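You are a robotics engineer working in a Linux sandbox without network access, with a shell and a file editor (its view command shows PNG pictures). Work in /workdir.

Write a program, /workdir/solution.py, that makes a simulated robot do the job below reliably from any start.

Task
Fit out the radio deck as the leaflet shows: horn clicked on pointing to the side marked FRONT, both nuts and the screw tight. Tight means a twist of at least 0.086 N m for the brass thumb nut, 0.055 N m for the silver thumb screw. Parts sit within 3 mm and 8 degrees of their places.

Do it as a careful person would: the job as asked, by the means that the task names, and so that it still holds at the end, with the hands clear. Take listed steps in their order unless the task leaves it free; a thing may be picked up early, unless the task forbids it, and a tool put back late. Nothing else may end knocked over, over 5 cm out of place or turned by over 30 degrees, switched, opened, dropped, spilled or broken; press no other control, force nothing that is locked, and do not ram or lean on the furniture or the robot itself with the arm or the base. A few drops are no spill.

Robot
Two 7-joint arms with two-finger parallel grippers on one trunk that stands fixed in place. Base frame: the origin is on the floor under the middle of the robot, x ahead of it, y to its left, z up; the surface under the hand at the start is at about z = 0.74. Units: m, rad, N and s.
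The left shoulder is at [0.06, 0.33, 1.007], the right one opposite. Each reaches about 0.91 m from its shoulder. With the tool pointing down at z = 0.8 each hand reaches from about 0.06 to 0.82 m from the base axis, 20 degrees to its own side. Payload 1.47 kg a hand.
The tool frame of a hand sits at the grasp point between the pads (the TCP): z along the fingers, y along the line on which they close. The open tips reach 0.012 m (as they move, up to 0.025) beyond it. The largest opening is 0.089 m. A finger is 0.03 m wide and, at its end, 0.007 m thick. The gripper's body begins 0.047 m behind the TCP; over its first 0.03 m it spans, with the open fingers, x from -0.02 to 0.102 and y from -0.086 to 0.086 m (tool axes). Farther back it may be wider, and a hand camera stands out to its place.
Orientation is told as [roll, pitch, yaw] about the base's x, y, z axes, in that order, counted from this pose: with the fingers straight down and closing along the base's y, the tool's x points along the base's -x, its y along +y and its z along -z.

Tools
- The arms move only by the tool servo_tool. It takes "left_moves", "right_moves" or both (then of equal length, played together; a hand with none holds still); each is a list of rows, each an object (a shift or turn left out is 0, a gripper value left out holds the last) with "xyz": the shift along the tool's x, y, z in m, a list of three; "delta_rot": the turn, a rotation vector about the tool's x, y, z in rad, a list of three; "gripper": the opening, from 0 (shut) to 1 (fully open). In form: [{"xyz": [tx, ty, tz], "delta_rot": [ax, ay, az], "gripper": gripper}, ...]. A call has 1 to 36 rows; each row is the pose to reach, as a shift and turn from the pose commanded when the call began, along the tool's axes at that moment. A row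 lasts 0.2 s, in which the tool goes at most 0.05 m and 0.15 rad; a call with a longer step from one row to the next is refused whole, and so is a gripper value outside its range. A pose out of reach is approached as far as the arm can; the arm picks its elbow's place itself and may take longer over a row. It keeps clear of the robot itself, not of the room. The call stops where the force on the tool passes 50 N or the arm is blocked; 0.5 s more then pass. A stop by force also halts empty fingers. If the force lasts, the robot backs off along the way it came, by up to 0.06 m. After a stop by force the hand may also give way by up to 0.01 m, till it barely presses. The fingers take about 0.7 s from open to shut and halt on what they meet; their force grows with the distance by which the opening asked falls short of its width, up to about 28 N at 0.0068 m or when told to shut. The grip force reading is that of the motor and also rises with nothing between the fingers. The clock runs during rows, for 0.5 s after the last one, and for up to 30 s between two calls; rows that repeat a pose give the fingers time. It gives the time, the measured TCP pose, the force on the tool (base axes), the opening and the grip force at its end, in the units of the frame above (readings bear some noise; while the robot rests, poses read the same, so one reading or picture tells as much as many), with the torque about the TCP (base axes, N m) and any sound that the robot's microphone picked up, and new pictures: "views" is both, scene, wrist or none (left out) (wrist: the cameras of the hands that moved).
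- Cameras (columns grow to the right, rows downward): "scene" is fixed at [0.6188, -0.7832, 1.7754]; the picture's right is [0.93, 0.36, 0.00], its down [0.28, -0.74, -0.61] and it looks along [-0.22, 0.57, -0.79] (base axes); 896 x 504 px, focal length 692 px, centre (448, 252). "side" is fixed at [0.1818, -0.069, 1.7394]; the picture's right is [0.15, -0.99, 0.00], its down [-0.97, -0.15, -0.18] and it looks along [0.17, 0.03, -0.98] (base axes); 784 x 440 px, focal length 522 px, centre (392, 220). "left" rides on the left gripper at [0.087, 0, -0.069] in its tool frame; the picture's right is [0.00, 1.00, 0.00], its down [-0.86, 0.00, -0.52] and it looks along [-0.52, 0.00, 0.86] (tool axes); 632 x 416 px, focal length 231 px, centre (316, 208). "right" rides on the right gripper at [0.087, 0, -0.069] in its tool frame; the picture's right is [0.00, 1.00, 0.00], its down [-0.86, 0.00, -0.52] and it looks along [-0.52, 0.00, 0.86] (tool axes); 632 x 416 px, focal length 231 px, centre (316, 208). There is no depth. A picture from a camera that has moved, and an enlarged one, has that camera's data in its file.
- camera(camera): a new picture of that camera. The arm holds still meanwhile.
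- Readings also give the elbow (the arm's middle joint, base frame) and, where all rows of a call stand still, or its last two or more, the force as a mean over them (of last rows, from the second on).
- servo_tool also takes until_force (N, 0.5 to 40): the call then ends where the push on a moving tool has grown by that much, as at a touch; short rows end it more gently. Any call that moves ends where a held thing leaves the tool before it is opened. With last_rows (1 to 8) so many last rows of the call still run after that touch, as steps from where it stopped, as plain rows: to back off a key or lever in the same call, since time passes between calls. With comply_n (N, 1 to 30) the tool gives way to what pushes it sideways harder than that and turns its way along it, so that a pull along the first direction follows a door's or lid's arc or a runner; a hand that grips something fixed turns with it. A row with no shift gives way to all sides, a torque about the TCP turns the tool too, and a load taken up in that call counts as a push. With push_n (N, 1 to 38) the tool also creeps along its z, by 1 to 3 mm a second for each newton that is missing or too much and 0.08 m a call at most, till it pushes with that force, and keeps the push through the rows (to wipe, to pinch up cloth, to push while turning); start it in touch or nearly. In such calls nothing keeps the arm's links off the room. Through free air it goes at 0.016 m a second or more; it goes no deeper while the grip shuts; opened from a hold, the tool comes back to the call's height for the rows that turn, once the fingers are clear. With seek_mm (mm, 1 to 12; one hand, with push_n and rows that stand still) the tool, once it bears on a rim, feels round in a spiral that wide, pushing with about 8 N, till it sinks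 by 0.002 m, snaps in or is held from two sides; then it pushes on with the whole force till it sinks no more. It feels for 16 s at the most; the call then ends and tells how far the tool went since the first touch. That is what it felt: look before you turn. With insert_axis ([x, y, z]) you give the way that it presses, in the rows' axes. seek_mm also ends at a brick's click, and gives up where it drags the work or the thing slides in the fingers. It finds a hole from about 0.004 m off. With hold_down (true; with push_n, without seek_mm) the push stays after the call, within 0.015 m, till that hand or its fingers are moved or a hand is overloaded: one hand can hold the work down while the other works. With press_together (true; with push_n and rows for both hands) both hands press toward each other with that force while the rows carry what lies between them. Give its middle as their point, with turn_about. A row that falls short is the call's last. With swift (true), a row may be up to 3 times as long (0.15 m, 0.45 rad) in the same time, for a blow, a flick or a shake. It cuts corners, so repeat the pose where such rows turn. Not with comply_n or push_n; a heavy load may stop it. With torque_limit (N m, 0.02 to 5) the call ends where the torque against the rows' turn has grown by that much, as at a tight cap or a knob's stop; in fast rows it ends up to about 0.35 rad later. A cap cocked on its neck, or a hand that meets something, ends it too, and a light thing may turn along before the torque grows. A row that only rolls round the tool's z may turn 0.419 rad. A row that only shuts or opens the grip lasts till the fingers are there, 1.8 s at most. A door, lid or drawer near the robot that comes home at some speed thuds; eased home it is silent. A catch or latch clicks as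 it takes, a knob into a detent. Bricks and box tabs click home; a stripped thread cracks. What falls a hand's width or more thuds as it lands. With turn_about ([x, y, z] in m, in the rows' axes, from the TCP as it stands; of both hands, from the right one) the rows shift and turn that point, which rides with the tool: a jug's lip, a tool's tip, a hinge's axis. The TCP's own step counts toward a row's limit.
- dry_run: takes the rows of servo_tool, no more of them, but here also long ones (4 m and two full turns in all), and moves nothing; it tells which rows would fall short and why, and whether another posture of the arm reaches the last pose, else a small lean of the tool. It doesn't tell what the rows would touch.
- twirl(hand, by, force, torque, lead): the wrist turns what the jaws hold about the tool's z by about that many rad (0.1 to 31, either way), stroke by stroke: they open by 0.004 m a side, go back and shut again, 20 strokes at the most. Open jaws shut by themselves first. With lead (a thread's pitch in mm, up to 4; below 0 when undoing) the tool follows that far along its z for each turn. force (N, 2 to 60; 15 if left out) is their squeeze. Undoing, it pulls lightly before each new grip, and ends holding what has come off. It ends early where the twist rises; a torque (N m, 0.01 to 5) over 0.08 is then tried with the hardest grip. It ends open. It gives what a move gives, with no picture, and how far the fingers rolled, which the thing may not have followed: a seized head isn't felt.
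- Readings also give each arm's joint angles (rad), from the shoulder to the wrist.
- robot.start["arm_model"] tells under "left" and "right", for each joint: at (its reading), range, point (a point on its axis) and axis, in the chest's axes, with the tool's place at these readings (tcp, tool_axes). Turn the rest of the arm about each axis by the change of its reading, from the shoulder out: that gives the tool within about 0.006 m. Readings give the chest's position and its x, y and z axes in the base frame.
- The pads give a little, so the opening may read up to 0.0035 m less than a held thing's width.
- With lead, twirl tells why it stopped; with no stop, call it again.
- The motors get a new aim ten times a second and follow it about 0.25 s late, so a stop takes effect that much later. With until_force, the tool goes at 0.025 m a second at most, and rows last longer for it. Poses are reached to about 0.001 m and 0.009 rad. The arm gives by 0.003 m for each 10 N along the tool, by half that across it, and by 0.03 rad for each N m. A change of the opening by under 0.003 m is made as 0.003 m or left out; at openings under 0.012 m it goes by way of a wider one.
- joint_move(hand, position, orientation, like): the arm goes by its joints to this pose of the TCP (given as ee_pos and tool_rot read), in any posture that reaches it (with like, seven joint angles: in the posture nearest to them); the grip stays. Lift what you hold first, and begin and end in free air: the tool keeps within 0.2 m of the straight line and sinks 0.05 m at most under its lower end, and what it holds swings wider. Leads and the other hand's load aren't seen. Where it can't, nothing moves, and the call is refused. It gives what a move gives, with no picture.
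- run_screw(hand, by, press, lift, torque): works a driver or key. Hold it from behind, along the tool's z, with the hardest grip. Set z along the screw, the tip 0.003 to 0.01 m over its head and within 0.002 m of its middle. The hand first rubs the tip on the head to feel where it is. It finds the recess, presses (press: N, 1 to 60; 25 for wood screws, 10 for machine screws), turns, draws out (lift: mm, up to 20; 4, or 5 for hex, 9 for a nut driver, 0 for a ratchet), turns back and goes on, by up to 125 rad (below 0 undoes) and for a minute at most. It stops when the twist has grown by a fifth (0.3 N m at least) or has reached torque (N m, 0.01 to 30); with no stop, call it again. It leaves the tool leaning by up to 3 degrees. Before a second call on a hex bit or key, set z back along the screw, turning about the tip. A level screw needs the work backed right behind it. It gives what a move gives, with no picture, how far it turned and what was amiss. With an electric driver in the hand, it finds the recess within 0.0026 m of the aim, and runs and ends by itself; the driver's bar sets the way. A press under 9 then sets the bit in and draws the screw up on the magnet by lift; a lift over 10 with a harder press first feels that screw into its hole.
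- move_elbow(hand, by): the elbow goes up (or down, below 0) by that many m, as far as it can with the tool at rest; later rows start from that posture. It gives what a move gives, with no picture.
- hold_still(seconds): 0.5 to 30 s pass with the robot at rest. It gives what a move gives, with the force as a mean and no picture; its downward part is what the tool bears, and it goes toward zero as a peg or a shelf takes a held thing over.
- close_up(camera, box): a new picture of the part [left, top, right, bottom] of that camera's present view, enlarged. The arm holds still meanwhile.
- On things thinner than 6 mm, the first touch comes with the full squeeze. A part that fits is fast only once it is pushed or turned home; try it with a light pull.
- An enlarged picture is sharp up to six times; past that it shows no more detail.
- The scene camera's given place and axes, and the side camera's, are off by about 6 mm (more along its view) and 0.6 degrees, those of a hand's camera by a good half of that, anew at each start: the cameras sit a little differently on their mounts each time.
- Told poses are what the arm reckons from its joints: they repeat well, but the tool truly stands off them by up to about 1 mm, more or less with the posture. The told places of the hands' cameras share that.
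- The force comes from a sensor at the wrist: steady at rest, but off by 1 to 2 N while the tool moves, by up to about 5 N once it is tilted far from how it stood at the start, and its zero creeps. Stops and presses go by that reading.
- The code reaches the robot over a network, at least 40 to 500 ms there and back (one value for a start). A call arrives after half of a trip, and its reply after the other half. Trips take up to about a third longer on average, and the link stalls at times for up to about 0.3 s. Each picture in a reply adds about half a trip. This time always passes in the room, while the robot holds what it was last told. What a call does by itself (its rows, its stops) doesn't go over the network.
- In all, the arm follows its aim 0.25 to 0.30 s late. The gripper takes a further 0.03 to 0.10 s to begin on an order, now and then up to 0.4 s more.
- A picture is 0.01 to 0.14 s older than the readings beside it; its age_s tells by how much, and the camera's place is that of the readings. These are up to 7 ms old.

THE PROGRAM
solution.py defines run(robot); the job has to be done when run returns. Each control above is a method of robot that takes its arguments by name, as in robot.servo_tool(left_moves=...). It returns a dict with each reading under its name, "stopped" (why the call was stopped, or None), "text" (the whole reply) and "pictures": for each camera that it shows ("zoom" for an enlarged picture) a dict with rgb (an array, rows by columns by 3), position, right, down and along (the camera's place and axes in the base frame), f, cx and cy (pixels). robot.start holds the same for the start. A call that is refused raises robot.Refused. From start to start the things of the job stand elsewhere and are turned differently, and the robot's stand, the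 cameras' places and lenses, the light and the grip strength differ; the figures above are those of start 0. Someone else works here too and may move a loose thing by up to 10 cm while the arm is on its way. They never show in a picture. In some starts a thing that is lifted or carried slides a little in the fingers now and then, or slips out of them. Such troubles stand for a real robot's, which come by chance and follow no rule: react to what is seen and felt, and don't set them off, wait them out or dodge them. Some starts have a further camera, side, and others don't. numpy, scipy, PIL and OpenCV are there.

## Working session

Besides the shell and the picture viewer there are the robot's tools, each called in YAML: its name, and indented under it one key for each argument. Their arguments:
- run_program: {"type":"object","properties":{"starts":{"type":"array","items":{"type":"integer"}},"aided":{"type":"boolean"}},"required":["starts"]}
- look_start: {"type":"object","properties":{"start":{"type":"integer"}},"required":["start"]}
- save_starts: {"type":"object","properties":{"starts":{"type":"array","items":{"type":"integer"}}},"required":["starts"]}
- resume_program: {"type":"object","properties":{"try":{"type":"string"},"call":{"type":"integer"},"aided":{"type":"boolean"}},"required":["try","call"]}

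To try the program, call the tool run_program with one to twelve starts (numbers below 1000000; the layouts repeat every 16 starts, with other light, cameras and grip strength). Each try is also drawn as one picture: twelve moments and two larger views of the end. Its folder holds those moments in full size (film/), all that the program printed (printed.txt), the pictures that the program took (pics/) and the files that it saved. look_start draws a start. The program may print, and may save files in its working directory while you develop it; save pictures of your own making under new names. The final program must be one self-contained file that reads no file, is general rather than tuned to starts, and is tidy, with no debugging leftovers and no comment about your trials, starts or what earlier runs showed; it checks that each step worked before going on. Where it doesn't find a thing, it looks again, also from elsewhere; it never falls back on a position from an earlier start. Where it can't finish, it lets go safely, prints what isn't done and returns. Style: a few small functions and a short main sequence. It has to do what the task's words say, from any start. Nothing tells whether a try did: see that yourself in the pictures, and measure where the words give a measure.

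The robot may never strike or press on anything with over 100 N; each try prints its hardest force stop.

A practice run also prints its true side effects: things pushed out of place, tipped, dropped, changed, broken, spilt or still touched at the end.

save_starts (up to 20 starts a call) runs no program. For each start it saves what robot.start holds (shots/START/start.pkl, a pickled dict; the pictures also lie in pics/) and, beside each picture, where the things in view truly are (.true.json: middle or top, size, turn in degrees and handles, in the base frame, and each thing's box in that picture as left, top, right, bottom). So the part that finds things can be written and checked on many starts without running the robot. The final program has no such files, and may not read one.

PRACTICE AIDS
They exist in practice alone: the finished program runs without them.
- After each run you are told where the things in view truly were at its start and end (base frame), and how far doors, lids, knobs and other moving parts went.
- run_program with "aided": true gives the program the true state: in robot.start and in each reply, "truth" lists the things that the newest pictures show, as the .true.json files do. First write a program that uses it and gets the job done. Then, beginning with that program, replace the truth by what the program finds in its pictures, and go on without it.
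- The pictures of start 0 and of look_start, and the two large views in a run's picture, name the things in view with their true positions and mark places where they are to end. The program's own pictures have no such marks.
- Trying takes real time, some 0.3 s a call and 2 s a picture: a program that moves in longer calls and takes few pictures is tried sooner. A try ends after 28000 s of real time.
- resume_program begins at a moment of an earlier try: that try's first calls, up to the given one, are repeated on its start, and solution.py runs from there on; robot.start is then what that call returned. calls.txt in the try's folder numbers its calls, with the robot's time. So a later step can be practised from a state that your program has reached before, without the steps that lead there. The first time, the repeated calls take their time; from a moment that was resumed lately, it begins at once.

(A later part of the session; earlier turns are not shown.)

run_program:
  starts: [0]
  aided: true

```text
start 0: the program ran to its end; ended at 70 s after 47 calls; force stops 0; side effects: none; picture: runs/006_start0/film.png
truly, at the start (base frame, m): new steering servo middle [0.325, -0.147, 0.766], turned -177.0 degrees; blue servo clamp middle [0.505, 0.166, 0.76], turned -90.0 degrees; yellow hard pack middle [0.55, -0.174, 0.762], turned 82.0 degrees; brass thumb nut middle [0.415, 0.22, 0.754], turned -90.0 degrees; brass thumb nut middle [0.414, 0.149, 0.754], turned 91.0 degrees; red servo horn middle [0.511, 0.085, 0.754], turned -90.0 degrees; silver thumb screw middle [0.398, -0.248, 0.756], turned 48.0 degrees; radio deck middle [0.46, -0.05, 0.778], turned -90.0 degrees; green parts board middle [0.46, -0.05, 0.749], turned -90.0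 degrees; yellow tool chest middle [0.455, 0.365, 0.764], turned -90.0 degrees; radio deck leaflet middle [0.697, -0.101, 0.873], turned -90.0 degrees; beige tent roll middle [0.362, 0.37, 0.761], turned -90.0 degrees; white cool box lid middle [0.535, 0.38, 0.757], turned -90.0 degrees; red fire extinguisher middle [0.46, 0.435, 0.774], turned -90.0 degrees; green jerry can middle [0.375, 0.448, 0.774], turned -90.0 degrees
truly, at the end (base frame, m): new steering servo middle [0.325, -0.147, 0.766], turned -177.0 degrees; blue servo clamp middle [0.505, 0.166, 0.76], turned -90.0 degrees; yellow hard pack middle [0.55, -0.174, 0.762], turned 82.0 degrees; brass thumb nut middle [0.415, 0.22, 0.754], turned -90.0 degrees; brass thumb nut middle [0.414, 0.149, 0.754], turned 91.0 degrees; red servo horn middle [0.511, 0.085, 0.754], turned -90.0 degrees; silver thumb screw middle [0.398, -0.248, 0.756], turned 48.0 degrees; red jerry can middle [0.375, 0.5, 0.774], turned -90.0 degrees; green jerry can middle [0.375, 0.448, 0.774], turned -90.0 degrees; roof rack middle [0.45, 0.671, 0.785], turned -90.0 degrees; white gas bottle middle [0.46, 0.498, 0.772], turned -90.0 degrees; beige parts board middle [0.45, 0.67, 0.749], turned -90.0 degrees; red fire extinguisher middle [0.46, 0.435, 0.774], turned -90.0 degrees; beige tent roll middle [0.362, 0.37, 0.761], turned -90.0 degrees; blue cool box middle [0.535, 0.48, 0.765], turned -90.0 degrees; yellow tool chest middle [0.455, 0.365, 0.764], turned -90.0 degrees
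0.  ] w 0.0887 0.0 q [ 0.45 -0.23  0.1   2.28  0.03  1.1  -2.01] roll -1.99 
 t 10.8 p [ 0.4593 -0.0013  0.8591] rot [0.002 0.001 0.149] F [ 0.   0.  -0.1] T [0.   0.01 0.01] w 0.06 0.1 q [ 0.52  0.3   0.18  2.   -0.07  0.86 -2.25] roll -2.3 
 t 14.1 p [ 0.4604 -0.0015  0.8607] rot [0.    0.004 1.644] F [0. 0. 0.] T [ 0.   -0.01 -0.01] w 0.06 0.0 q [ 0.68  0.29  0.02  2.   -0.    0.85 -0.8 ] roll -0.8 
 t 17.6 p [ 0.4586 -0.0017  0.8595] rot [-0.002  0.002 -3.033] F [ 0.  -0.2  0. ] T [ 0.03  0.01 -0.01] w 0.06 0.0 q [ 0.9   0.3  -0.22  2.    0.08  0.86  0.74] roll 0.8 
 t 21.0 p [ 0.4586 -0.0023  0.8609] rot [-0.004 -0.002 -1.536] F [ 0.2 -0.1  0. ] T [0.01 0.03 0.  ] w 0.06 0.1 q [ 1.06  0.31 -0.39  2.    0.16  0.87  2.19] roll 2.3 
step [0.0003, 0, 0] [-0.4744 -0.0022 -0.1038] [ 0.      0.0003 -0.0018]
step [0.0003, 0, 0] [1.0068 0.3881 0.0152] [-0.0002  0.0002  0.0003]
step [-0.0005, 0, 0] [-0.5663 -0.2862 -0.1196] [ 0.0002 -0.0001 -0.0009]
step [0, 0.0005, 0] [ 0.1283 -0.5056  0.008 ] [-0.0001  0.      0.0004]
step [0, -0.001, 0] [0.2355 0.0807 0.0254] [-0.0003 -0.0003  0.0002]
step [0, 0, -0.01] [-0.1994  0.6022 -0.5027] [0.     0.0004 0.0003]
step [0, 0, -0.01] [ 0.5581 -0.2675 -0.1421] [ 0.0005  0.0002 -0.0003]
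step [0, 0, 0.02] [0.3646 0.3504 0.1643] [-0.0007 -0.0009  0.0001]
 t 40.6 p [0.2792 0.5798 0.9802] rot [-0.007  0.002  1.8  ] F [-0.1 -0.3  0.1] T [ 0.05 -0.02  0.  ] w 0.06 0.1 q [ 0.64 -1.25 -0.97  2.37 -0.91  1.72 -1.33] roll -2.2 
 t 43.7 p [ 0.4004 -0.2202  0.9698] rot [ 0.001 -0.002 -0.599] F [-0.3  0.3  0. ] T [-0.05 -0.05 -0.01] w 0.0887 0.1 q [ 0.48 -0.39 -0.15  2.41 -0.06  1.11 -2.17] roll 2.23 
 t 47.1 p [ 0.4598 -0.0025  0.8606] rot [-0.005  0.004 -0.157] F [ 0.1 -0.1 -0.3] T [0.01 0.02 0.01] w 0.06 0.1 q [ 0.66  0.28  0.02  2.   -0.01  0.86 -2.29] roll 2.3 
 t 51.2 p [ 0.46   -0.001   0.8593] rot [ 0.     0.    -1.649] F [ 0.   0.  -0.2] T [0.01 0.01 0.  ] w 0.06 0.0 q [ 0.8   0.29 -0.12  2.    0.05  0.86 -0.84] roll 0.8 
 t 54.8 p [ 0.4599 -0.0007  0.8598] rot [-0.003 -0.002  3.025] F [ 0.  -0.1  0.1] T [ 0.01  0.   -0.01] w 0.06 0.0 q [ 1.02  0.3  -0.35  2.    0.14  0.86  0.7 ] roll -0.8 
 t 58.1 p [ 0.4617 -0.001   0.8606] rot [-0.002  0.     1.525] F [ 0.  -0.1  0. ] T [ 0.03  0.   -0.01] w 0.06 0.1 q [ 1.23  0.34 -0.59  1.99  0.24  0.87  2.13] roll -2.3 
 t 70.1 p [ 0.2821 -0.5797  0.981 ] rot [ 0.004  0.002 -1.789] F [ 0.2 -0.3 -0.3] T [ 0.06  0.04 -0.01] w 0.06 0.0 q [ 0.72 -1.34 -0.96  2.35 -0.96  1.8  -1.28] roll 2.2
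```

```bash
cd /workdir; cat runs/006*/printed.txt
```

```text
elbow t 0.9 p [0.4505 0.1076 1.0143] rot [-0.002  0.     0.002] F [ 0.  -0.1  0. ] T [0.02 0.   0.  ] w 0.0887 0.0 q [ 0.47 -0.1   0.04  2.01  0.    1.23 -2.63] roll -2.62 
[0.0811 0.317  1.3041]
elbow t 2.5 p [ 0.3955 -0.2403  1.0648] rot [0.    0.002 0.   ] F [ 0.1  0.  -0.1] T [-0.01  0.02  0.  ] w 0.0887 0.0 q [ 0.59 -0.47 -0.26  2.19 -0.12  1.41 -2.76] roll 2.88 
[-0.004  -0.3891  1.292 ]
 t 6.2 p [ 0.2796 -0.5808  0.9807] rot [ 0.002  0.003 -1.79 ] F [-0.1  0.   0. ] T [0.   0.   0.01] w 0.0887 0.0 q [-0.16 -0.58 -0.59  2.44 -0.33  1.22 -1.9 ] roll 2.2 
 t 8.3 p [0.3997 0.1196 0.9698] rot [0.    0.002 0.602] F [ 0.1 -0.1 -0.4] T [0.02 0.02 0.  ] w 0.0887 0.0 q [ 0.45 -0.23  0.1   2.28  0.03  1.1  -2.01] roll -1.99 
 t 10.8 p [ 0.4593 -0.0013  0.8591] rot [0.002 0.001 0.149] F [ 0.   0.  -0.1] T [0.   0.01 0.01] w 0.06 0.1 q [ 0.52  0.3   0.18  2.   -0.07  0.86 -2.25] roll -2.3 
 t 14.1 p [ 0.4604 -0.0015  0.8607] rot [0.    0.004 1.644] F [0. 0. 0.] T [ 0.   -0.01 -0.01] w 0.06 0.0 q [ 0.68  0.29  0.02  2.   -0.    0.85 -0.8 ] roll -0.8 
 t 17.6 p [ 0.4586 -0.0017  0.8595] rot [-0.002  0.002 -3.033] F [ 0.  -0.2  0. ] T [ 0.03  0.01 -0.01] w 0.06 0.0 q [ 0.9   0.3  -0.22  2.    0.08  0.86  0.74] roll 0.8 
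 t 21.0 p [ 0.4586 -0.0023  0.8609] rot [-0.004 -0.002 -1.536] F [ 0.2 -0.1  0. ] T [0.01 0.03 0.  ] w 0.06 0.1 q [ 1.06  0.31 -0.39  2.    0.16  0.87  2.19] roll 2.3 
step [0.0003, 0, 0] [-0.4744 -0.0022 -0.1038] [ 0.      0.0003 -0.0018]
step [0.0003, 0, 0] [1.0068 0.3881 0.0152] [-0.0002  0.0002  0.0003]
step [-0.0005, 0, 0] [-0.5663 -0.2862 -0.1196] [ 0.0002 -0.0001 -0.0009]
step [0, 0.0005, 0] [ 0.1283 -0.5056  0.008 ] [-0.0001  0.      0.0004]
step [0, -0.001, 0] [0.2355 0.0807 0.0254] [-0.0003 -0.0003  0.0002]
step [0, 0, -0.01] [-0.1994  0.6022 -0.5027] [0.     0.0004 0.0003]
step [0, 0, -0.01] [ 0.5581 -0.2675 -0.1421] [ 0.0005  0.0002 -0.0003]
step [0, 0, 0.02] [0.3646 0.3504 0.1643] [-0.0007 -0.0009  0.0001]
 t 40.6 p [0.2792 0.5798 0.9802] rot [-0.007  0.002  1.8  ] F [-0.1 -0.3  0.1] T [ 0.05 -0.02  0.  ] w 0.06 0.1 q [ 0.64 -1.25 -0.97  2.37 -0.91  1.72 -1.33] roll -2.2 
 t 43.7 p [ 0.4004 -0.2202  0.9698] rot [ 0.001 -0.002 -0.599] F [-0.3  0.3  0. ] T [-0.05 -0.05 -0.01] w 0.0887 0.1 q [ 0.48 -0.39 -0.15  2.41 -0.06  1.11 -2.17] roll 2.23 
 t 47.1 p [ 0.4598 -0.0025  0.8606] rot [-0.005  0.004 -0.157] F [ 0.1 -0.1 -0.3] T [0.01 0.02 0.01] w 0.06 0.1 q [ 0.66  0.28  0.02  2.   -0.01  0.86 -2.29] roll 2.3 
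 t 51.2 p [ 0.46   -0.001   0.8593] rot [ 0.     0.    -1.649] F [ 0.   0.  -0.2] T [0.01 0.01 0.  ] w 0.06 0.0 q [ 0.8   0.29 -0.12  2.    0.05  0.86 -0.84] roll 0.8 
 t 54.8 p [ 0.4599 -0.0007  0.8598] rot [-0.003 -0.002  3.025] F [ 0.  -0.1  0.1] T [ 0.01  0.   -0.01] w 0.06 0.0 q [ 1.02  0.3  -0.35  2.    0.14  0.86  0.7 ] roll -0.8 
 t 58.1 p [ 0.4617 -0.001   0.8606] rot [-0.002  0.     1.525] F [ 0.  -0.1  0. ] T [ 0.03  0.   -0.01] w 0.06 0.1 q [ 1.23  0.34 -0.59  1.99  0.24  0.87  2.13] roll -2.3 
 t 70.1 p [ 0.2821 -0.5797  0.981 ] rot [ 0.004  0.002 -1.789] F [ 0.2 -0.3 -0.3] T [ 0.06  0.04 -0.01] w 0.06 0.0 q [ 0.72 -1.34 -0.96  2.35 -0.96  1.8  -1.28] roll 2.2 
```

```bash
cd /workdir && ls -la . src x runs && wc -l src/* x/*.py && cat src/a_geom.py src/b_shape.py src/c_models.py
```

```text
.:
total 72
drwxr-xr-x  9 agent agent  4096 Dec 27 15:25 .
drwxr-xr-x 22 root  root   4096 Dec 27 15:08 ..
-rw-r--r--  1 agent agent   846 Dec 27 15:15 mont.py
drwxr-xr-x  2 agent agent  4096 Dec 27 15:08 pics
drwxr-xr-x  7 agent agent  4096 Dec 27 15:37 runs
drwxr-xr-x 18 agent agent  4096 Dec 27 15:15 shots
-rw-r--r--  1 agent agent   963 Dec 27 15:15 show.py
-rw-r--r--  1 agent agent   587 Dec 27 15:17 show2.py
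-rw-r--r--  1 agent agent 24398 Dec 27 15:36 solution.py
drwxr-xr-x  2 agent agent  4096 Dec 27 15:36 src
drwxr-xr-x  3 agent agent  4096 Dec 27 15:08 start0
drwxr-xr-x  2 agent agent  4096 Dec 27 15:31 v
drwxr-xr-x  2 agent agent  4096 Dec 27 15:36 x

runs:
total 28
drwxr-xr-x 7 agent agent 4096 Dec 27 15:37 .
drwxr-xr-x 9 agent agent 4096 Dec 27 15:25 ..
drwxr-xr-x 4 agent agent 4096 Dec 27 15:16 002_start2
drwxr-xr-x 4 agent agent 4096 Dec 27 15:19 003_start0
drwxr-xr-x 4 agent agent 4096 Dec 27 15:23 004_start7
drwxr-xr-x 4 agent agent 4096 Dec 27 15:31 005_start15
drwxr-xr-x 4 agent agent 4096 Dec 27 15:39 006_start0

src:
total 36
drwxr-xr-x 2 agent agent 4096 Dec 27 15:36 .
drwxr-xr-x 9 agent agent 4096 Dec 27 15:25 ..
-rw-r--r-- 1 agent agent 1257 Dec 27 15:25 a_geom.py
-rw-r--r-- 1 agent agent 3949 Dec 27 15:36 b_shape.py
-rw-r--r-- 1 agent agent 3617 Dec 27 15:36 c_models.py
-rw-r--r-- 1 agent agent 6479 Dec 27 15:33 d_fit.py
-rw-r--r-- 1 agent agent 6275 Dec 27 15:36 e_hand.py

x:
total 76
drwxr-xr-x 2 agent agent 4096 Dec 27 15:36 .
drwxr-xr-x 9 agent agent 4096 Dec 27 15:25 ..
-rw-r--r-- 1 agent agent  256 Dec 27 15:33 M15.npy
-rw-r--r-- 1 agent agent  256 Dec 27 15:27 M7.npy
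-rw-r--r-- 1 agent agent 2118 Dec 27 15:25 c1.py
-rw-r--r-- 1 agent agent 1593 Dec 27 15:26 c2.py
-rw-r--r-- 1 agent agent 3014 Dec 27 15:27 c3.py
-rw-r--r-- 1 agent agent 2324 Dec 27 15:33 c4.py
-rw-r--r-- 1 agent agent 1849 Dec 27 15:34 c5.py
-rw-r--r-- 1 agent agent  176 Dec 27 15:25 cal7.npy
-rw-r--r-- 1 agent agent  931 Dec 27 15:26 deck7.pkl
-rw-r--r-- 1 agent agent  946 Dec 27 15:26 deck7b.pkl
-rw-r--r-- 1 agent agent 3766 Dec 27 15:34 dev.py
-rw-r--r-- 1 agent agent 1297 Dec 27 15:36 devlog.py
-rw-r--r-- 1 agent agent 1504 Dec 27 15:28 e1.py
-rw-r--r-- 1 agent agent 1524 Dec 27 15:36 e2.py
-rw-r--r-- 1 agent agent 3297 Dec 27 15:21 lib0.py
-rw-r--r-- 1 agent agent  376 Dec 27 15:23 m.py
-rw-r--r-- 1 agent agent  256 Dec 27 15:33 mount15.npy
   61 src/a_geom.py
   93 src/b_shape.py
  107 src/c_models.py
  126 src/d_fit.py
  128 src/e_hand.py
   29 x/c1.py
   27 x/c2.py
   48 x/c3.py
   35 x/c4.py
   36 x/c5.py
   67 x/dev.py
   27 x/devlog.py
   35 x/e1.py
   29 x/e2.py
   61 x/lib0.py
    7 x/m.py
  916 total
"""Fits out the radio deck: servo, clamp, two nuts, horn, screw and pack, in the leaflet's order."""
import cv2
import numpy as np
from scipy.spatial.transform import Rotation

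MM = 0.001
UP = np.array([0.0, 0.0, 1.0])


# ---------------------------------------------------------------- poses (4 x 4 matrices)

def pose(at=(0, 0, 0), turn=(0, 0, 0)):
    T = np.eye(4)
    T[:3, :3] = Rotation.from_rotvec(turn).as_matrix()
    T[:3, 3] = at
    return T


def flat(x, y, z, yaw):
    return pose((x, y, z), (0, 0, yaw))


def inv(T):
    return np.linalg.inv(T)


def apply(T, points):
    return np.asarray(points, float) @ T[:3, :3].T + T[:3, 3]


def turn_of(T):
    return Rotation.from_matrix(T[:3, :3]).as_rotvec()


def yaw_of(T):
    return np.arctan2(T[1, 0] - T[0, 1], T[0, 0] + T[1, 1])


def tilt_of(T):
    return np.arccos(np.clip(abs(T[2, 2]), 0, 1))


def wrap(angle):
    return (angle + np.pi) % (2 * np.pi) - np.pi


def norm(v):
    return np.linalg.norm(v, axis=-1)


def unit(v):
    return v / (norm(v)[..., None] + 1e-12)


def shifted(T, by):
    return pose(by) @ T


def turned(T, turn, about):
    """T turned by a rotation vector of the base frame about a point."""
    return pose(about, turn) @ pose(-np.asarray(about)) @ T


# ---------------------------------------------------------------- shapes (drawn in mm)

class Shape:
    """Edges to look for in pictures, and the convex solids that can hide them."""

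    def __init__(self, spacing):
        self.spacing = spacing
        self.points, self.tangents = np.zeros((0, 3)), np.zeros((0, 3))
        self.solids, self.rounds = [], []

    def add(self, points, tangents):
        self.points = np.vstack([self.points, points * MM])
        self.tangents = np.vstack([self.tangents, tangents])

    def count(self, length, least):
        return max(least, int(length / self.spacing))

    def line(self, a, b):
        a, b = np.array(a, float), np.array(b, float)
        n = self.count(norm(b - a), 1)
        self.add(a + np.outer((np.arange(n) + 1) / (n + 1), b - a), np.tile(unit(b - a), (n, 1)))

    def path(self, corners, z):
        for a, b in zip(corners[:-1], corners[1:]):
            self.line((*a, z), (*b, z))

    def outline(self, corners, z):
        self.path([*corners, corners[0]], z)

    def ring(self, x, y, r, z):
        a = np.linspace(0, 2 * np.pi, self.count(2 * np.pi * r, 16), endpoint=False)
        self.add(np.c_[x + r * np.cos(a), y + r * np.sin(a), z + 0 * a], np.c_[-np.sin(a), np.cos(a), 0 * a])

    def solid(self, corners, z0, z1):
        sides = unit(np.roll(corners, -1, 0) - corners)
        out = np.c_[sides[:, 1], -sides[:, 0]]
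        planes = np.c_[out, 0 * out[:, 0], (out * corners).sum(1) * MM]
        self.solids.append(np.vstack([planes, [0, 0, 1, z1 * MM], [0, 0, -1, -z0 * MM]]))

    def prism(self, corners, z0, z1, foot=True):
        corners = np.array(corners, float)
        self.solid(corners, z0, z1)
        self.outline(corners, z1)
        if foot:
            self.outline(corners, z0)
        for c in corners:
            self.line((*c, z0), (*c, z1))

    def box(self, x0, x1, y0, y1, z0, z1, foot=True):
        self.prism(rectangle(x0, x1, y0, y1), z0, z1, foot)

    def cylinder(self, x, y, r, z0, z1, foot=True, top=True):
        a = np.linspace(0, 2 * np.pi, 20, endpoint=False)
        self.solid(np.c_[x + r * np.cos(a), y + r * np.sin(a)], z0, z1)
        self.rounds.append((x * MM, y * MM, r * MM, np.linspace(z0, z1, self.count(z1 - z0, 2) + 2)[1:-1] * MM))
        for z in [z0] * foot + [z1] * top:
            self.ring(x, y, r, z)

    def edges(self, eye):
        """All edge points and their directions, with the contours of round parts as seen from eye."""
        points, tangents = [self.points], [self.tangents]
        for x, y, r, zs in self.rounds:
            away = np.arctan2(eye[1] - y, eye[0] - x)
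            half = np.arccos(min(1.0, r / np.hypot(eye[1] - y, eye[0] - x)))
            for a in (away - half, away + half):
                points.append(np.c_[x + r * np.cos(a) + 0 * zs, y + r * np.sin(a) + 0 * zs, zs])
                tangents.append(np.tile(UP, (len(zs), 1)))
        return np.vstack(points), np.vstack(tangents)

    def hides(self, eye, points, grow=-0.06 * MM):
        """Which of the points lie behind or inside a solid, seen from eye."""
        hidden = np.zeros(len(points), bool)
        for planes in self.solids:
            gap = planes[:, 3] + grow - points @ planes[:, :3].T
            rate = (eye - points) @ planes[:, :3].T
            t = gap / np.where(abs(rate) < 1e-12, 1e-12, rate)
            enter = np.where(rate <= -1e-12, t, 0).max(1).clip(0)
            leave = np.where(rate > -1e-12, t, 1).min(1)
            hidden |= enter < leave
        return hidden


def rectangle(x0, x1, y0, y1):
    return np.array([(x0, y0), (x1, y0), (x1, y1), (x0, y1)], float)


def rounded(half, y0, y1, r=3.0):
    a = np.radians([0, 30, 60, 90])
    arc = r * np.c_[np.cos(a), np.sin(a)]
    return np.vstack([(half - r, y0 + r) + arc[:, ::-1] * (1, -1), (half - r, y1 - r) + arc,
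                      (r - half, y1 - r) + arc[:, ::-1] * (-1, 1), (r - half, y0 + r) - arc])


def deck_shape():
    """x runs from the servo's well to the tray; FRONT is on the side of -y."""
    s = Shape(1.3)
    s.box(-100, 100, -40, 40, 2, 11.1, foot=False)
    s.box(-96.1, 93.5, -29.9, 29.9, 11.1, 14.3, foot=False)
    s.outline(rectangle(-70.7, -25.7, -39.7, -30.7), 11.2)
    s.box(-9.05, -6.65, -26.7, 26.7, 14.3, 28.5, foot=False)
    s.box(94.1, 95.9, -26.7, 26.7, 14.3, 28.5, foot=False)
    for d in (-1, 1):
        s.box(*sorted((-48 + d * 21.1, -48 + d * 28.4)), -13.55, 13.55, 14.3, 42, foot=False)
        s.box(*sorted((-48 + d * 28.4, -48 + d * 41.15)), -13.55, 13.55, 14.3, 44.2, foot=False)
        s.box(-69.1, -26.9, *sorted((d * 11.85, d * 13.55)), 14.3, 30, foot=False)
        s.box(-9.05, 95.9, *sorted((d * 24.3, d * 26.7)), 14.3, 28.5, foot=False)
        s.cylinder(-48 + d * 35, 0, 2.08, 44.2, 55, foot=False, top=False)
        s.ring(-91.3, d * 26.1, 0.95, 16.5)
        s.ring(-17.9, d * 26.1, 0.95, 16.5)
    return s


def servo_shape():
    s = Shape(0.9)
    s.box(-20.1, 20.1, -9.85, 9.85, 0.3, 37.5)
    s.cylinder(-10, 0, 6.9, 37.5, 39.4, foot=False)
    s.cylinder(-10, 0, 2.8, 39.4, 44.2, foot=False)
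    s.ring(-10, 0, 1.3, 44.2)
    s.outline(rectangle(-20.1, 20.1, -9.85, 9.85), 6.7)
    s.outline(rectangle(-20.1, 20.1, -9.85, 9.85), 24.8)
    for d in (-1, 1):
        s.box(*sorted((d * 20.1, d * 27.35)), -9.3, 9.3, 26.3, 28.5)
        s.ring(d * 24.07, -5, 2.25, 28.7)
        s.ring(d * 24.07, 5, 2.25, 28.7)
    return s


def clamp_shape():
    s = Shape(1.0)
    for d in (-1, 1):
        s.solid(rectangle(*sorted((d * 20.9, d * 42.1)), -15, 15), 0.15, 4.85)
        s.solid(rectangle(-42.1, 42.1, *sorted((d * 10.57, d * 15))), 0.15, 4.85)
        for z in (0.15, 4.85):
            s.ring(d * 35.1, 0, 2.58, z)
    for z in (0.15, 4.85):
        s.outline(rectangle(-42.1, 42.1, -15, 15), z)
        s.outline(rectangle(-20.9, 20.9, -10.57, 10.57), z)
    return s


def ring_shape(radius, bore):
    s = Shape(0.5)
    s.cylinder(0, 0, radius, 0, 9)
    s.ring(0, 0, bore, 0)
    s.ring(0, 0, bore, 9)
    return s


def horn_shape():
    s = Shape(0.6)
    s.cylinder(0, 0, 7.05, 0.2, 7.5)
    s.prism([(-3.5, -28.8), (3.5, -28.8), (5.28, -3), (-5.28, -3)], 2.4, 7.3)
    s.ring(0, 0, 1.62, 7.5)
    s.ring(0, -19.04, 1.45, 7.3)
    s.ring(0, -24.57, 1.45, 7.3)
    return s


def screw_shape():
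    s = Shape(0.45)
    s.cylinder(0, 0, 6.3, 10.7, 19.1)
    s.cylinder(0, 0, 3.5, 7.5, 10.7, top=False)
    s.cylinder(0, 0, 1.2, 0.2, 7.5, top=False)
    return s


def pack_shape():
    s = Shape(1.3)
    s.box(-47.8, 47.8, -23.35, 23.35, 0.3, 24.5)
    s.line((-47.8, 9, 24.5), (47.8, 9, 24.5))
    s.ring(42.1, 1.8, 2.7, 24.5)
    s.ring(42.1, -13.3, 2.7, 24.5)
    return s


def finger_shape():
    """x across the finger, y up from its tip, z outward from the face of its pad."""
    s = Shape(0.7)
    pad, plate = rounded(14.6, 1.25, 36), rounded(15.6, 0, 38)
    s.solid(pad, 0.2, 2.3)
    s.solid(plate, 2.3, 7.3)
    s.solid(rounded(8.2, 6, 50), 7.3, 14)
    for corners, z in ((pad, 0.2), (plate, 7.3)):
        s.path([(-corners[3, 0], 27), *corners[12:], *corners[:4], (corners[3, 0], 27)], z)
    s.line((14.7, 0.9, 2.3), (14.7, 0.9, 7.3))
    return s


def tip_reach(width):
    """How far the finger tips lie beyond the TCP at an opening; they swing on links of 55 mm."""
    return np.sqrt(0.055 ** 2 - (width / 2 - 0.0089) ** 2) - 0.0304


def finger_poses(width):
    return [flat(0, 0, 0, side) @ pose((0, width / 2, tip_reach(width)), (-np.pi / 2, 0, 0)) for side in (0, np.pi)]


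DECK, FINGER = deck_shape(), finger_shape()
```

```bash
cd /workdir && cat src/d_fit.py src/e_hand.py
```

```text
# ---------------------------------------------------------------- pictures and edge fitting

class Picture:
    """An image with its lens and the pose of its camera (x right, y down, z along the view)."""

    def __init__(self, data):
        self.rgb = np.asarray(data["rgb"])
        self.f, self.centre = data["f"], np.array([data["cx"], data["cy"]]) - 0.5
        self.size = np.array(self.rgb.shape[1::-1])
        self.told = pose(data["position"])
        axes = np.array([data["right"], data["down"], data["along"]]).T
        self.told[:3, :3] = Rotation.from_matrix(axes).as_matrix()
        self.camera = self.told
        self.screens, self.fields = [], {}
        self.smooth = cv2.GaussianBlur(self.rgb.astype(np.float32), (0, 0), 0.9)

    def pixels(self, local):
        return self.f * local[..., :2] / np.maximum(local[..., 2:], 1e-3) + self.centre

    def project(self, points):
        return self.pixels(apply(inv(self.camera), points))

    def inside(self, uv, margin=3):
        return ((uv > margin) & (uv < self.size - 1 - margin)).all(-1)

    def screened(self, points):
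        """Which points of the base frame are covered by the hand or by another known thing."""
        hidden = np.zeros(len(points), bool)
        for shape, T, grow in self.screens:
            hidden |= shape.hides(apply(inv(T), self.camera[:3, 3]), apply(inv(T), points), grow)
        return hidden


def sample(image, uv):
    uv = uv.astype(np.float32)
    return cv2.remap(image, uv[..., 0], uv[..., 1], cv2.INTER_LINEAR, borderMode=cv2.BORDER_REPLICATE)


def visible_edges(shape, picture, seen):
    """The shape's edge points in view, with their pixels and normals; seen is its pose in the camera."""
    eye = inv(seen)[:3, 3]
    points, tangents = shape.edges(eye)
    uv = picture.pixels(apply(seen, points))
    along = picture.pixels(apply(seen, points + 0.1 * MM * tangents)) - uv
    keep = picture.inside(uv) & (norm(along) > 0.03 * MM * picture.f / norm(eye))
    keep[keep] = ~shape.hides(eye, points[keep]) & ~picture.screened(apply(picture.camera @ seen, points[keep]))
    return points[keep], uv[keep], unit(along[keep])[:, ::-1] * (1, -1)


def nearest_edges(picture, uv, normals, reach):
    """The offset along each normal (pixels) of the likeliest edge within reach, and its contrast."""
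    step = max(0.5, reach / 12)
    offsets = np.arange(-np.ceil(reach / step) - 2, np.ceil(reach / step) + 3) * step
    across = uv[:, None] + offsets[:, None] * normals[:, None]
    side = (normals[:, ::-1] * (1, -1))[:, None] * max(1.5, step)
    profile = sum(sample(picture.smooth, across + k * side) for k in (-1, 0, 1)) / 3
    slope = norm(profile[:, 2:] - profile[:, :-2]) / (2 * min(step, 1.0))
    before, peak, after = slope[:, :-2], slope[:, 1:-1], slope[:, 2:]
    worth = np.sqrt(peak) * np.exp(-0.7 * (offsets[2:-2] / reach) ** 2) * (peak >= before) * (peak > after)
    best = np.arange(len(uv)), worth.argmax(1)
    bend = np.minimum(before[best] - 2 * peak[best] + after[best], -1e-6)
    fine = np.clip(0.5 * (before[best] - after[best]) / bend, -0.5, 0.5)
    return offsets[2:-2][best[1]] + fine * step, peak[best] * (worth[best] > 0)


def edge_field(smooth, blur):
    """Per pixel, the direction of the edge as (cos, sin) of its doubled angle, faded where it is weak."""
    gx, gy = (cv2.Sobel(smooth, cv2.CV_32F, dx, 1 - dx, scale=1 / 8) for dx in (1, 0))
    xx, yy, xy = (gx * gx).sum(2), (gy * gy).sum(2), (gx * gy).sum(2)
    return cv2.GaussianBlur(np.dstack([xx - yy, 2 * xy]) / (xx + yy + 25)[..., None], (0, 0), blur)


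def doubled(normals):
    return np.c_[normals[:, 0] ** 2 - normals[:, 1] ** 2, 2 * normals[:, 0] * normals[:, 1]]


def best_slide(picture, uv, normals, reach):
    """The shift in the picture, up to reach pixels, that lays most of the points on edges of their direction."""
    step = 2 ** max(0, int(np.log2(reach / 8)))
    if step not in picture.fields:
        picture.fields[step] = edge_field(picture.smooth, 0.7 * step)
    ticks = np.arange(-int(reach / step), int(reach / step) + 1) * step
    shifts = np.stack(np.meshgrid(ticks, ticks), -1).reshape(-1, 2)
    some = slice(None, None, 1 + len(uv) // 400)
    score = (sample(picture.fields[step], uv[some] + shifts[:, None]) * doubled(normals[some])).sum((1, 2))
    return shifts[score.argmax()]


def fit_edges(views, seen_at, spread, slides, reaches=(1.5, 1.0, 0.7, 0.5, 0.4)):
    """Finds the unknowns x (zero at first, give or take spread) that lay shapes' edges on pictures.

    views are pairs of shape and picture, and seen_at(x) gives each shape's pose in its camera. The shapes are
    first slid whole by up to slides, then each edge point looks for its edge within reaches (all in mm).
    Also returns the share of the edges in view that were found.
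    """
    spread = np.array(spread, float)
    x, share = np.zeros(len(spread)), 0.0
    for stage, reach in enumerate([*slides, *reaches]):
        poses = seen_at(x)
        nudged = [seen_at(x + 1e-6 * e) for e in np.eye(len(x))]
        rows, misses, weights, found = [], [], [], []
        for k, (shape, picture) in enumerate(views):
            points, uv, normals = visible_edges(shape, picture, poses[k])
            if len(points) < 5:
                continue
            scale = picture.f * MM / np.median(apply(poses[k], points)[:, 2])
            if stage < len(slides):
                offset, contrast = normals @ best_slide(picture, uv, normals, reach * scale), np.full(len(uv), 9.0)
            else:
                offset, contrast = nearest_edges(picture, uv, normals, max(1.5, reach * scale))
            rows.append(np.array([((picture.pixels(apply(n[k], points)) - uv) * normals).sum(1)
                                  for n in nudged]).T / (1e-6 * scale))
            misses.append(offset / scale)
            weights.append(contrast ** 2 / (contrast ** 2 + 9) * min(1.0, scale / 4) ** 2)
            found.append((contrast > 2) & (abs(offset) < max(0.9, 0.3 * scale)))
        if not rows:
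            return x, 0.0
        J, miss, weight = np.vstack(rows), np.concatenate(misses), np.concatenate(weights)
        share, dx = np.concatenate(found).mean(), np.zeros(len(x))
        for _ in range(6):
            w = weight / (1 + ((miss - J @ dx) / (0.3 * reach)) ** 2) / max(0.6, reach) ** 2
            dx = np.linalg.solve((J.T * w) @ J + np.diag(spread ** -2), (J.T * w) @ miss - x / spread ** 2)
        x = x + dx
    return x, share


# ---------------------------------------------------------------- one arm with its gripper and camera

FULL_OPENING = 0.0887
DOWN = pose(turn=(0, np.pi, 0))
UPPER_ARM, FOREARM, WRIST_OFFSET, WRIST_TO_TCP = 0.2977, 0.3511, 0.076, 0.247


class Trouble(Exception):
    """A step did not work; the message says what was seen or felt."""


class Hand:
    def __init__(self, robot, side):
        self.robot, self.side, self.reply = robot, side, robot.start
        self.sign = 1 if side == "left" else -1
        self.shoulder = np.add(robot.start["chest position"], robot.start["arm_model"][side]["point"][0])
        self.tool = self.read_pose()
        picture = Picture(robot.start["pictures"][side])
        self.lens = picture.f, picture.centre, picture.size
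        self.mounts = [inv(self.tool) @ picture.told]
        self.mount, self.fix = self.mounts[0], np.eye(4)
        self.deck = None

    def read(self, name):
        return np.array(self.reply[f"{self.side}_{name}"], float)

    def read_pose(self):
        return pose(self.read("ee_pos"), Rotation.from_euler("xyz", self.read("tool_rot")).as_rotvec()) @ DOWN

    @property
    def width(self):
        return float(self.read("grip_width"))

    def posture(self, at, axis):
        """With the elbow up: the span from shoulder to wrist, the wrist's bend, and where its roll is zero."""
        top = at - WRIST_TO_TCP * axis - self.shoulder
        forearm = unit(top)
        for _ in range(4):
            zero = unit(forearm - (forearm @ axis) * axis)
            wrist = top - WRIST_OFFSET * zero
            span = norm(wrist)
            out = wrist / span
            droop = 0.22 + np.arccos(np.clip((FOREARM ** 2 + span ** 2 - UPPER_ARM ** 2) / (2 * FOREARM * span), -1, 1))
            forearm = np.cos(droop) * out - np.sin(droop) * unit(UP - out[2] * out)
        return span, np.arccos(np.clip(forearm @ axis, -1, 1)), zero

    def roll(self, T):
        zero = self.posture(T[:3, 3], T[:3, 2])[2]
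        return np.arctan2(T[:3, 1] @ zero, T[:3, 0] @ zero)

    def rolled(self, at, axis, roll):
        """The tool pose at a place, pointing along axis, with the last joint at about that angle."""
        zero = self.posture(at, axis)[2]
        x = np.cos(roll) * zero - np.sin(roll) * np.cross(axis, zero)
        T = pose(at)
        T[:3, :3] = np.c_[x, np.cross(axis, x), axis]
        return T

    def present_roll(self):
        joint = self.sign * self.read("joint angles")[6]
        return joint + wrap(self.roll(self.tool) - joint)

    def strain(self, T):
        """How awkward a tool pose is for this arm; infinite where it is out of reach."""
        span, bend, zero = self.posture(T[:3, 3], T[:3, 2])
        roll = abs(np.arctan2(T[:3, 1] @ zero, T[:3, 0] @ zero))
        if not (0.25 < span < 0.641 and 0.5 < bend < 2.6 and roll < 2.9):
            return np.inf
        return 0.5 * span + 40 * max(0, span - 0.615) + 3 * max(0, roll - 2.4) + 2 * max(0, 0.8 - bend) + 0.02 * roll

    def call(self, control, **arguments):
        """Any control other than rows that moves this arm."""
        self.reply = getattr(self.robot, control)(hand=self.side, **arguments)
        self.tool = self.read_pose()
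        return self.reply

    def follow(self, poses, opening=None, **options):
        """Goes through tool poses, one to a row. Tells whether it got through without a stop."""
        for first in range(0, len(poses), 36):
            steps = [inv(self.tool) @ T for T in poses[first:first + 36]]
            rows = [{"xyz": T[:3, 3].tolist(), "delta_rot": turn_of(T).tolist()} for T in steps]
            if opening is not None:
                rows[0]["gripper"] = float(np.clip(opening / FULL_OPENING, 0, 1))
            self.reply = self.robot.servo_tool(**{f"{self.side}_moves": rows}, **options)
            aim, told = self.tool @ steps[-1], self.read_pose()
            there = norm(aim[:3, 3] - told[:3, 3]) < 2.5 * MM and norm(turn_of(inv(aim) @ told)) < 0.03
            self.tool = aim if there and not self.reply["stopped"] and "push_n" not in options else told
            if self.reply["stopped"]:
                return False
        return True

    def leg(self, a, b, roll, step=0.035):
        """Poses from a to b, straight on and with the last joint kept within its range."""
        end = self.roll(b)
        sweep = abs(end - roll) + norm(a[:3, 2] - b[:3, 2]) * 2.5 + norm(a[:2, 3] - b[:2, 3]) * 3
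        n = int(max(norm(b[:3, 3] - a[:3, 3]) / step, sweep / 0.12)) + 1
        return [self.rolled(a[:3, 3] + t * (b[:3, 3] - a[:3, 3]), unit(a[:3, 2] + t * (b[:3, 2] - a[:3, 2])),
                            roll + t * (end - roll)) for t in np.arange(1, n + 1) / n]

    def straight(self, T, step=0.02, **options):
        """A short move by the nearest way."""
        by = inv(self.tool) @ T
        n = int(max(norm(by[:3, 3]) / step, norm(turn_of(by)) / 0.1)) + 1
        return self.follow([self.tool @ pose(t * by[:3, 3], t * turn_of(by)) for t in np.arange(1, n + 1) / n], **options)

    def grip(self, opening):
        self.follow([self.tool] * 3, opening=opening)

    def picture(self, point=None, radius=None):
        """The camera's whole view, or a close-up of a ball round a point. It also tells the tool's exact pose."""
        if point is None:
            data = self.robot.camera(camera=self.side)["pictures"][self.side]
        else:
            f, centre, size = self.lens
            local = apply(inv(self.tool @ self.mount @ self.fix), point)
            depth = max(local[2], 0.03)
            half = size / 2 * np.clip(2 * f * radius * norm(local) / depth ** 2 / size[1], 1 / 6, 1)
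            middle = np.clip(f * local[:2] / depth + centre, half, size - half)
            box = np.r_[middle - half, middle + half].round().astype(int).tolist()
            data = self.robot.close_up(camera=self.side, box=box)["pictures"]["zoom"]
        picture = Picture(data)
        self.mounts.append(inv(self.read_pose()) @ picture.told)
        self.tool = picture.told @ inv(self.mount)
        picture.camera, picture.tool, picture.opening = picture.told @ self.fix, self.tool, self.width
        picture.screens = [(FINGER, self.tool @ T, 0.8 * MM) for T in finger_poses(self.width)]
        return picture
```

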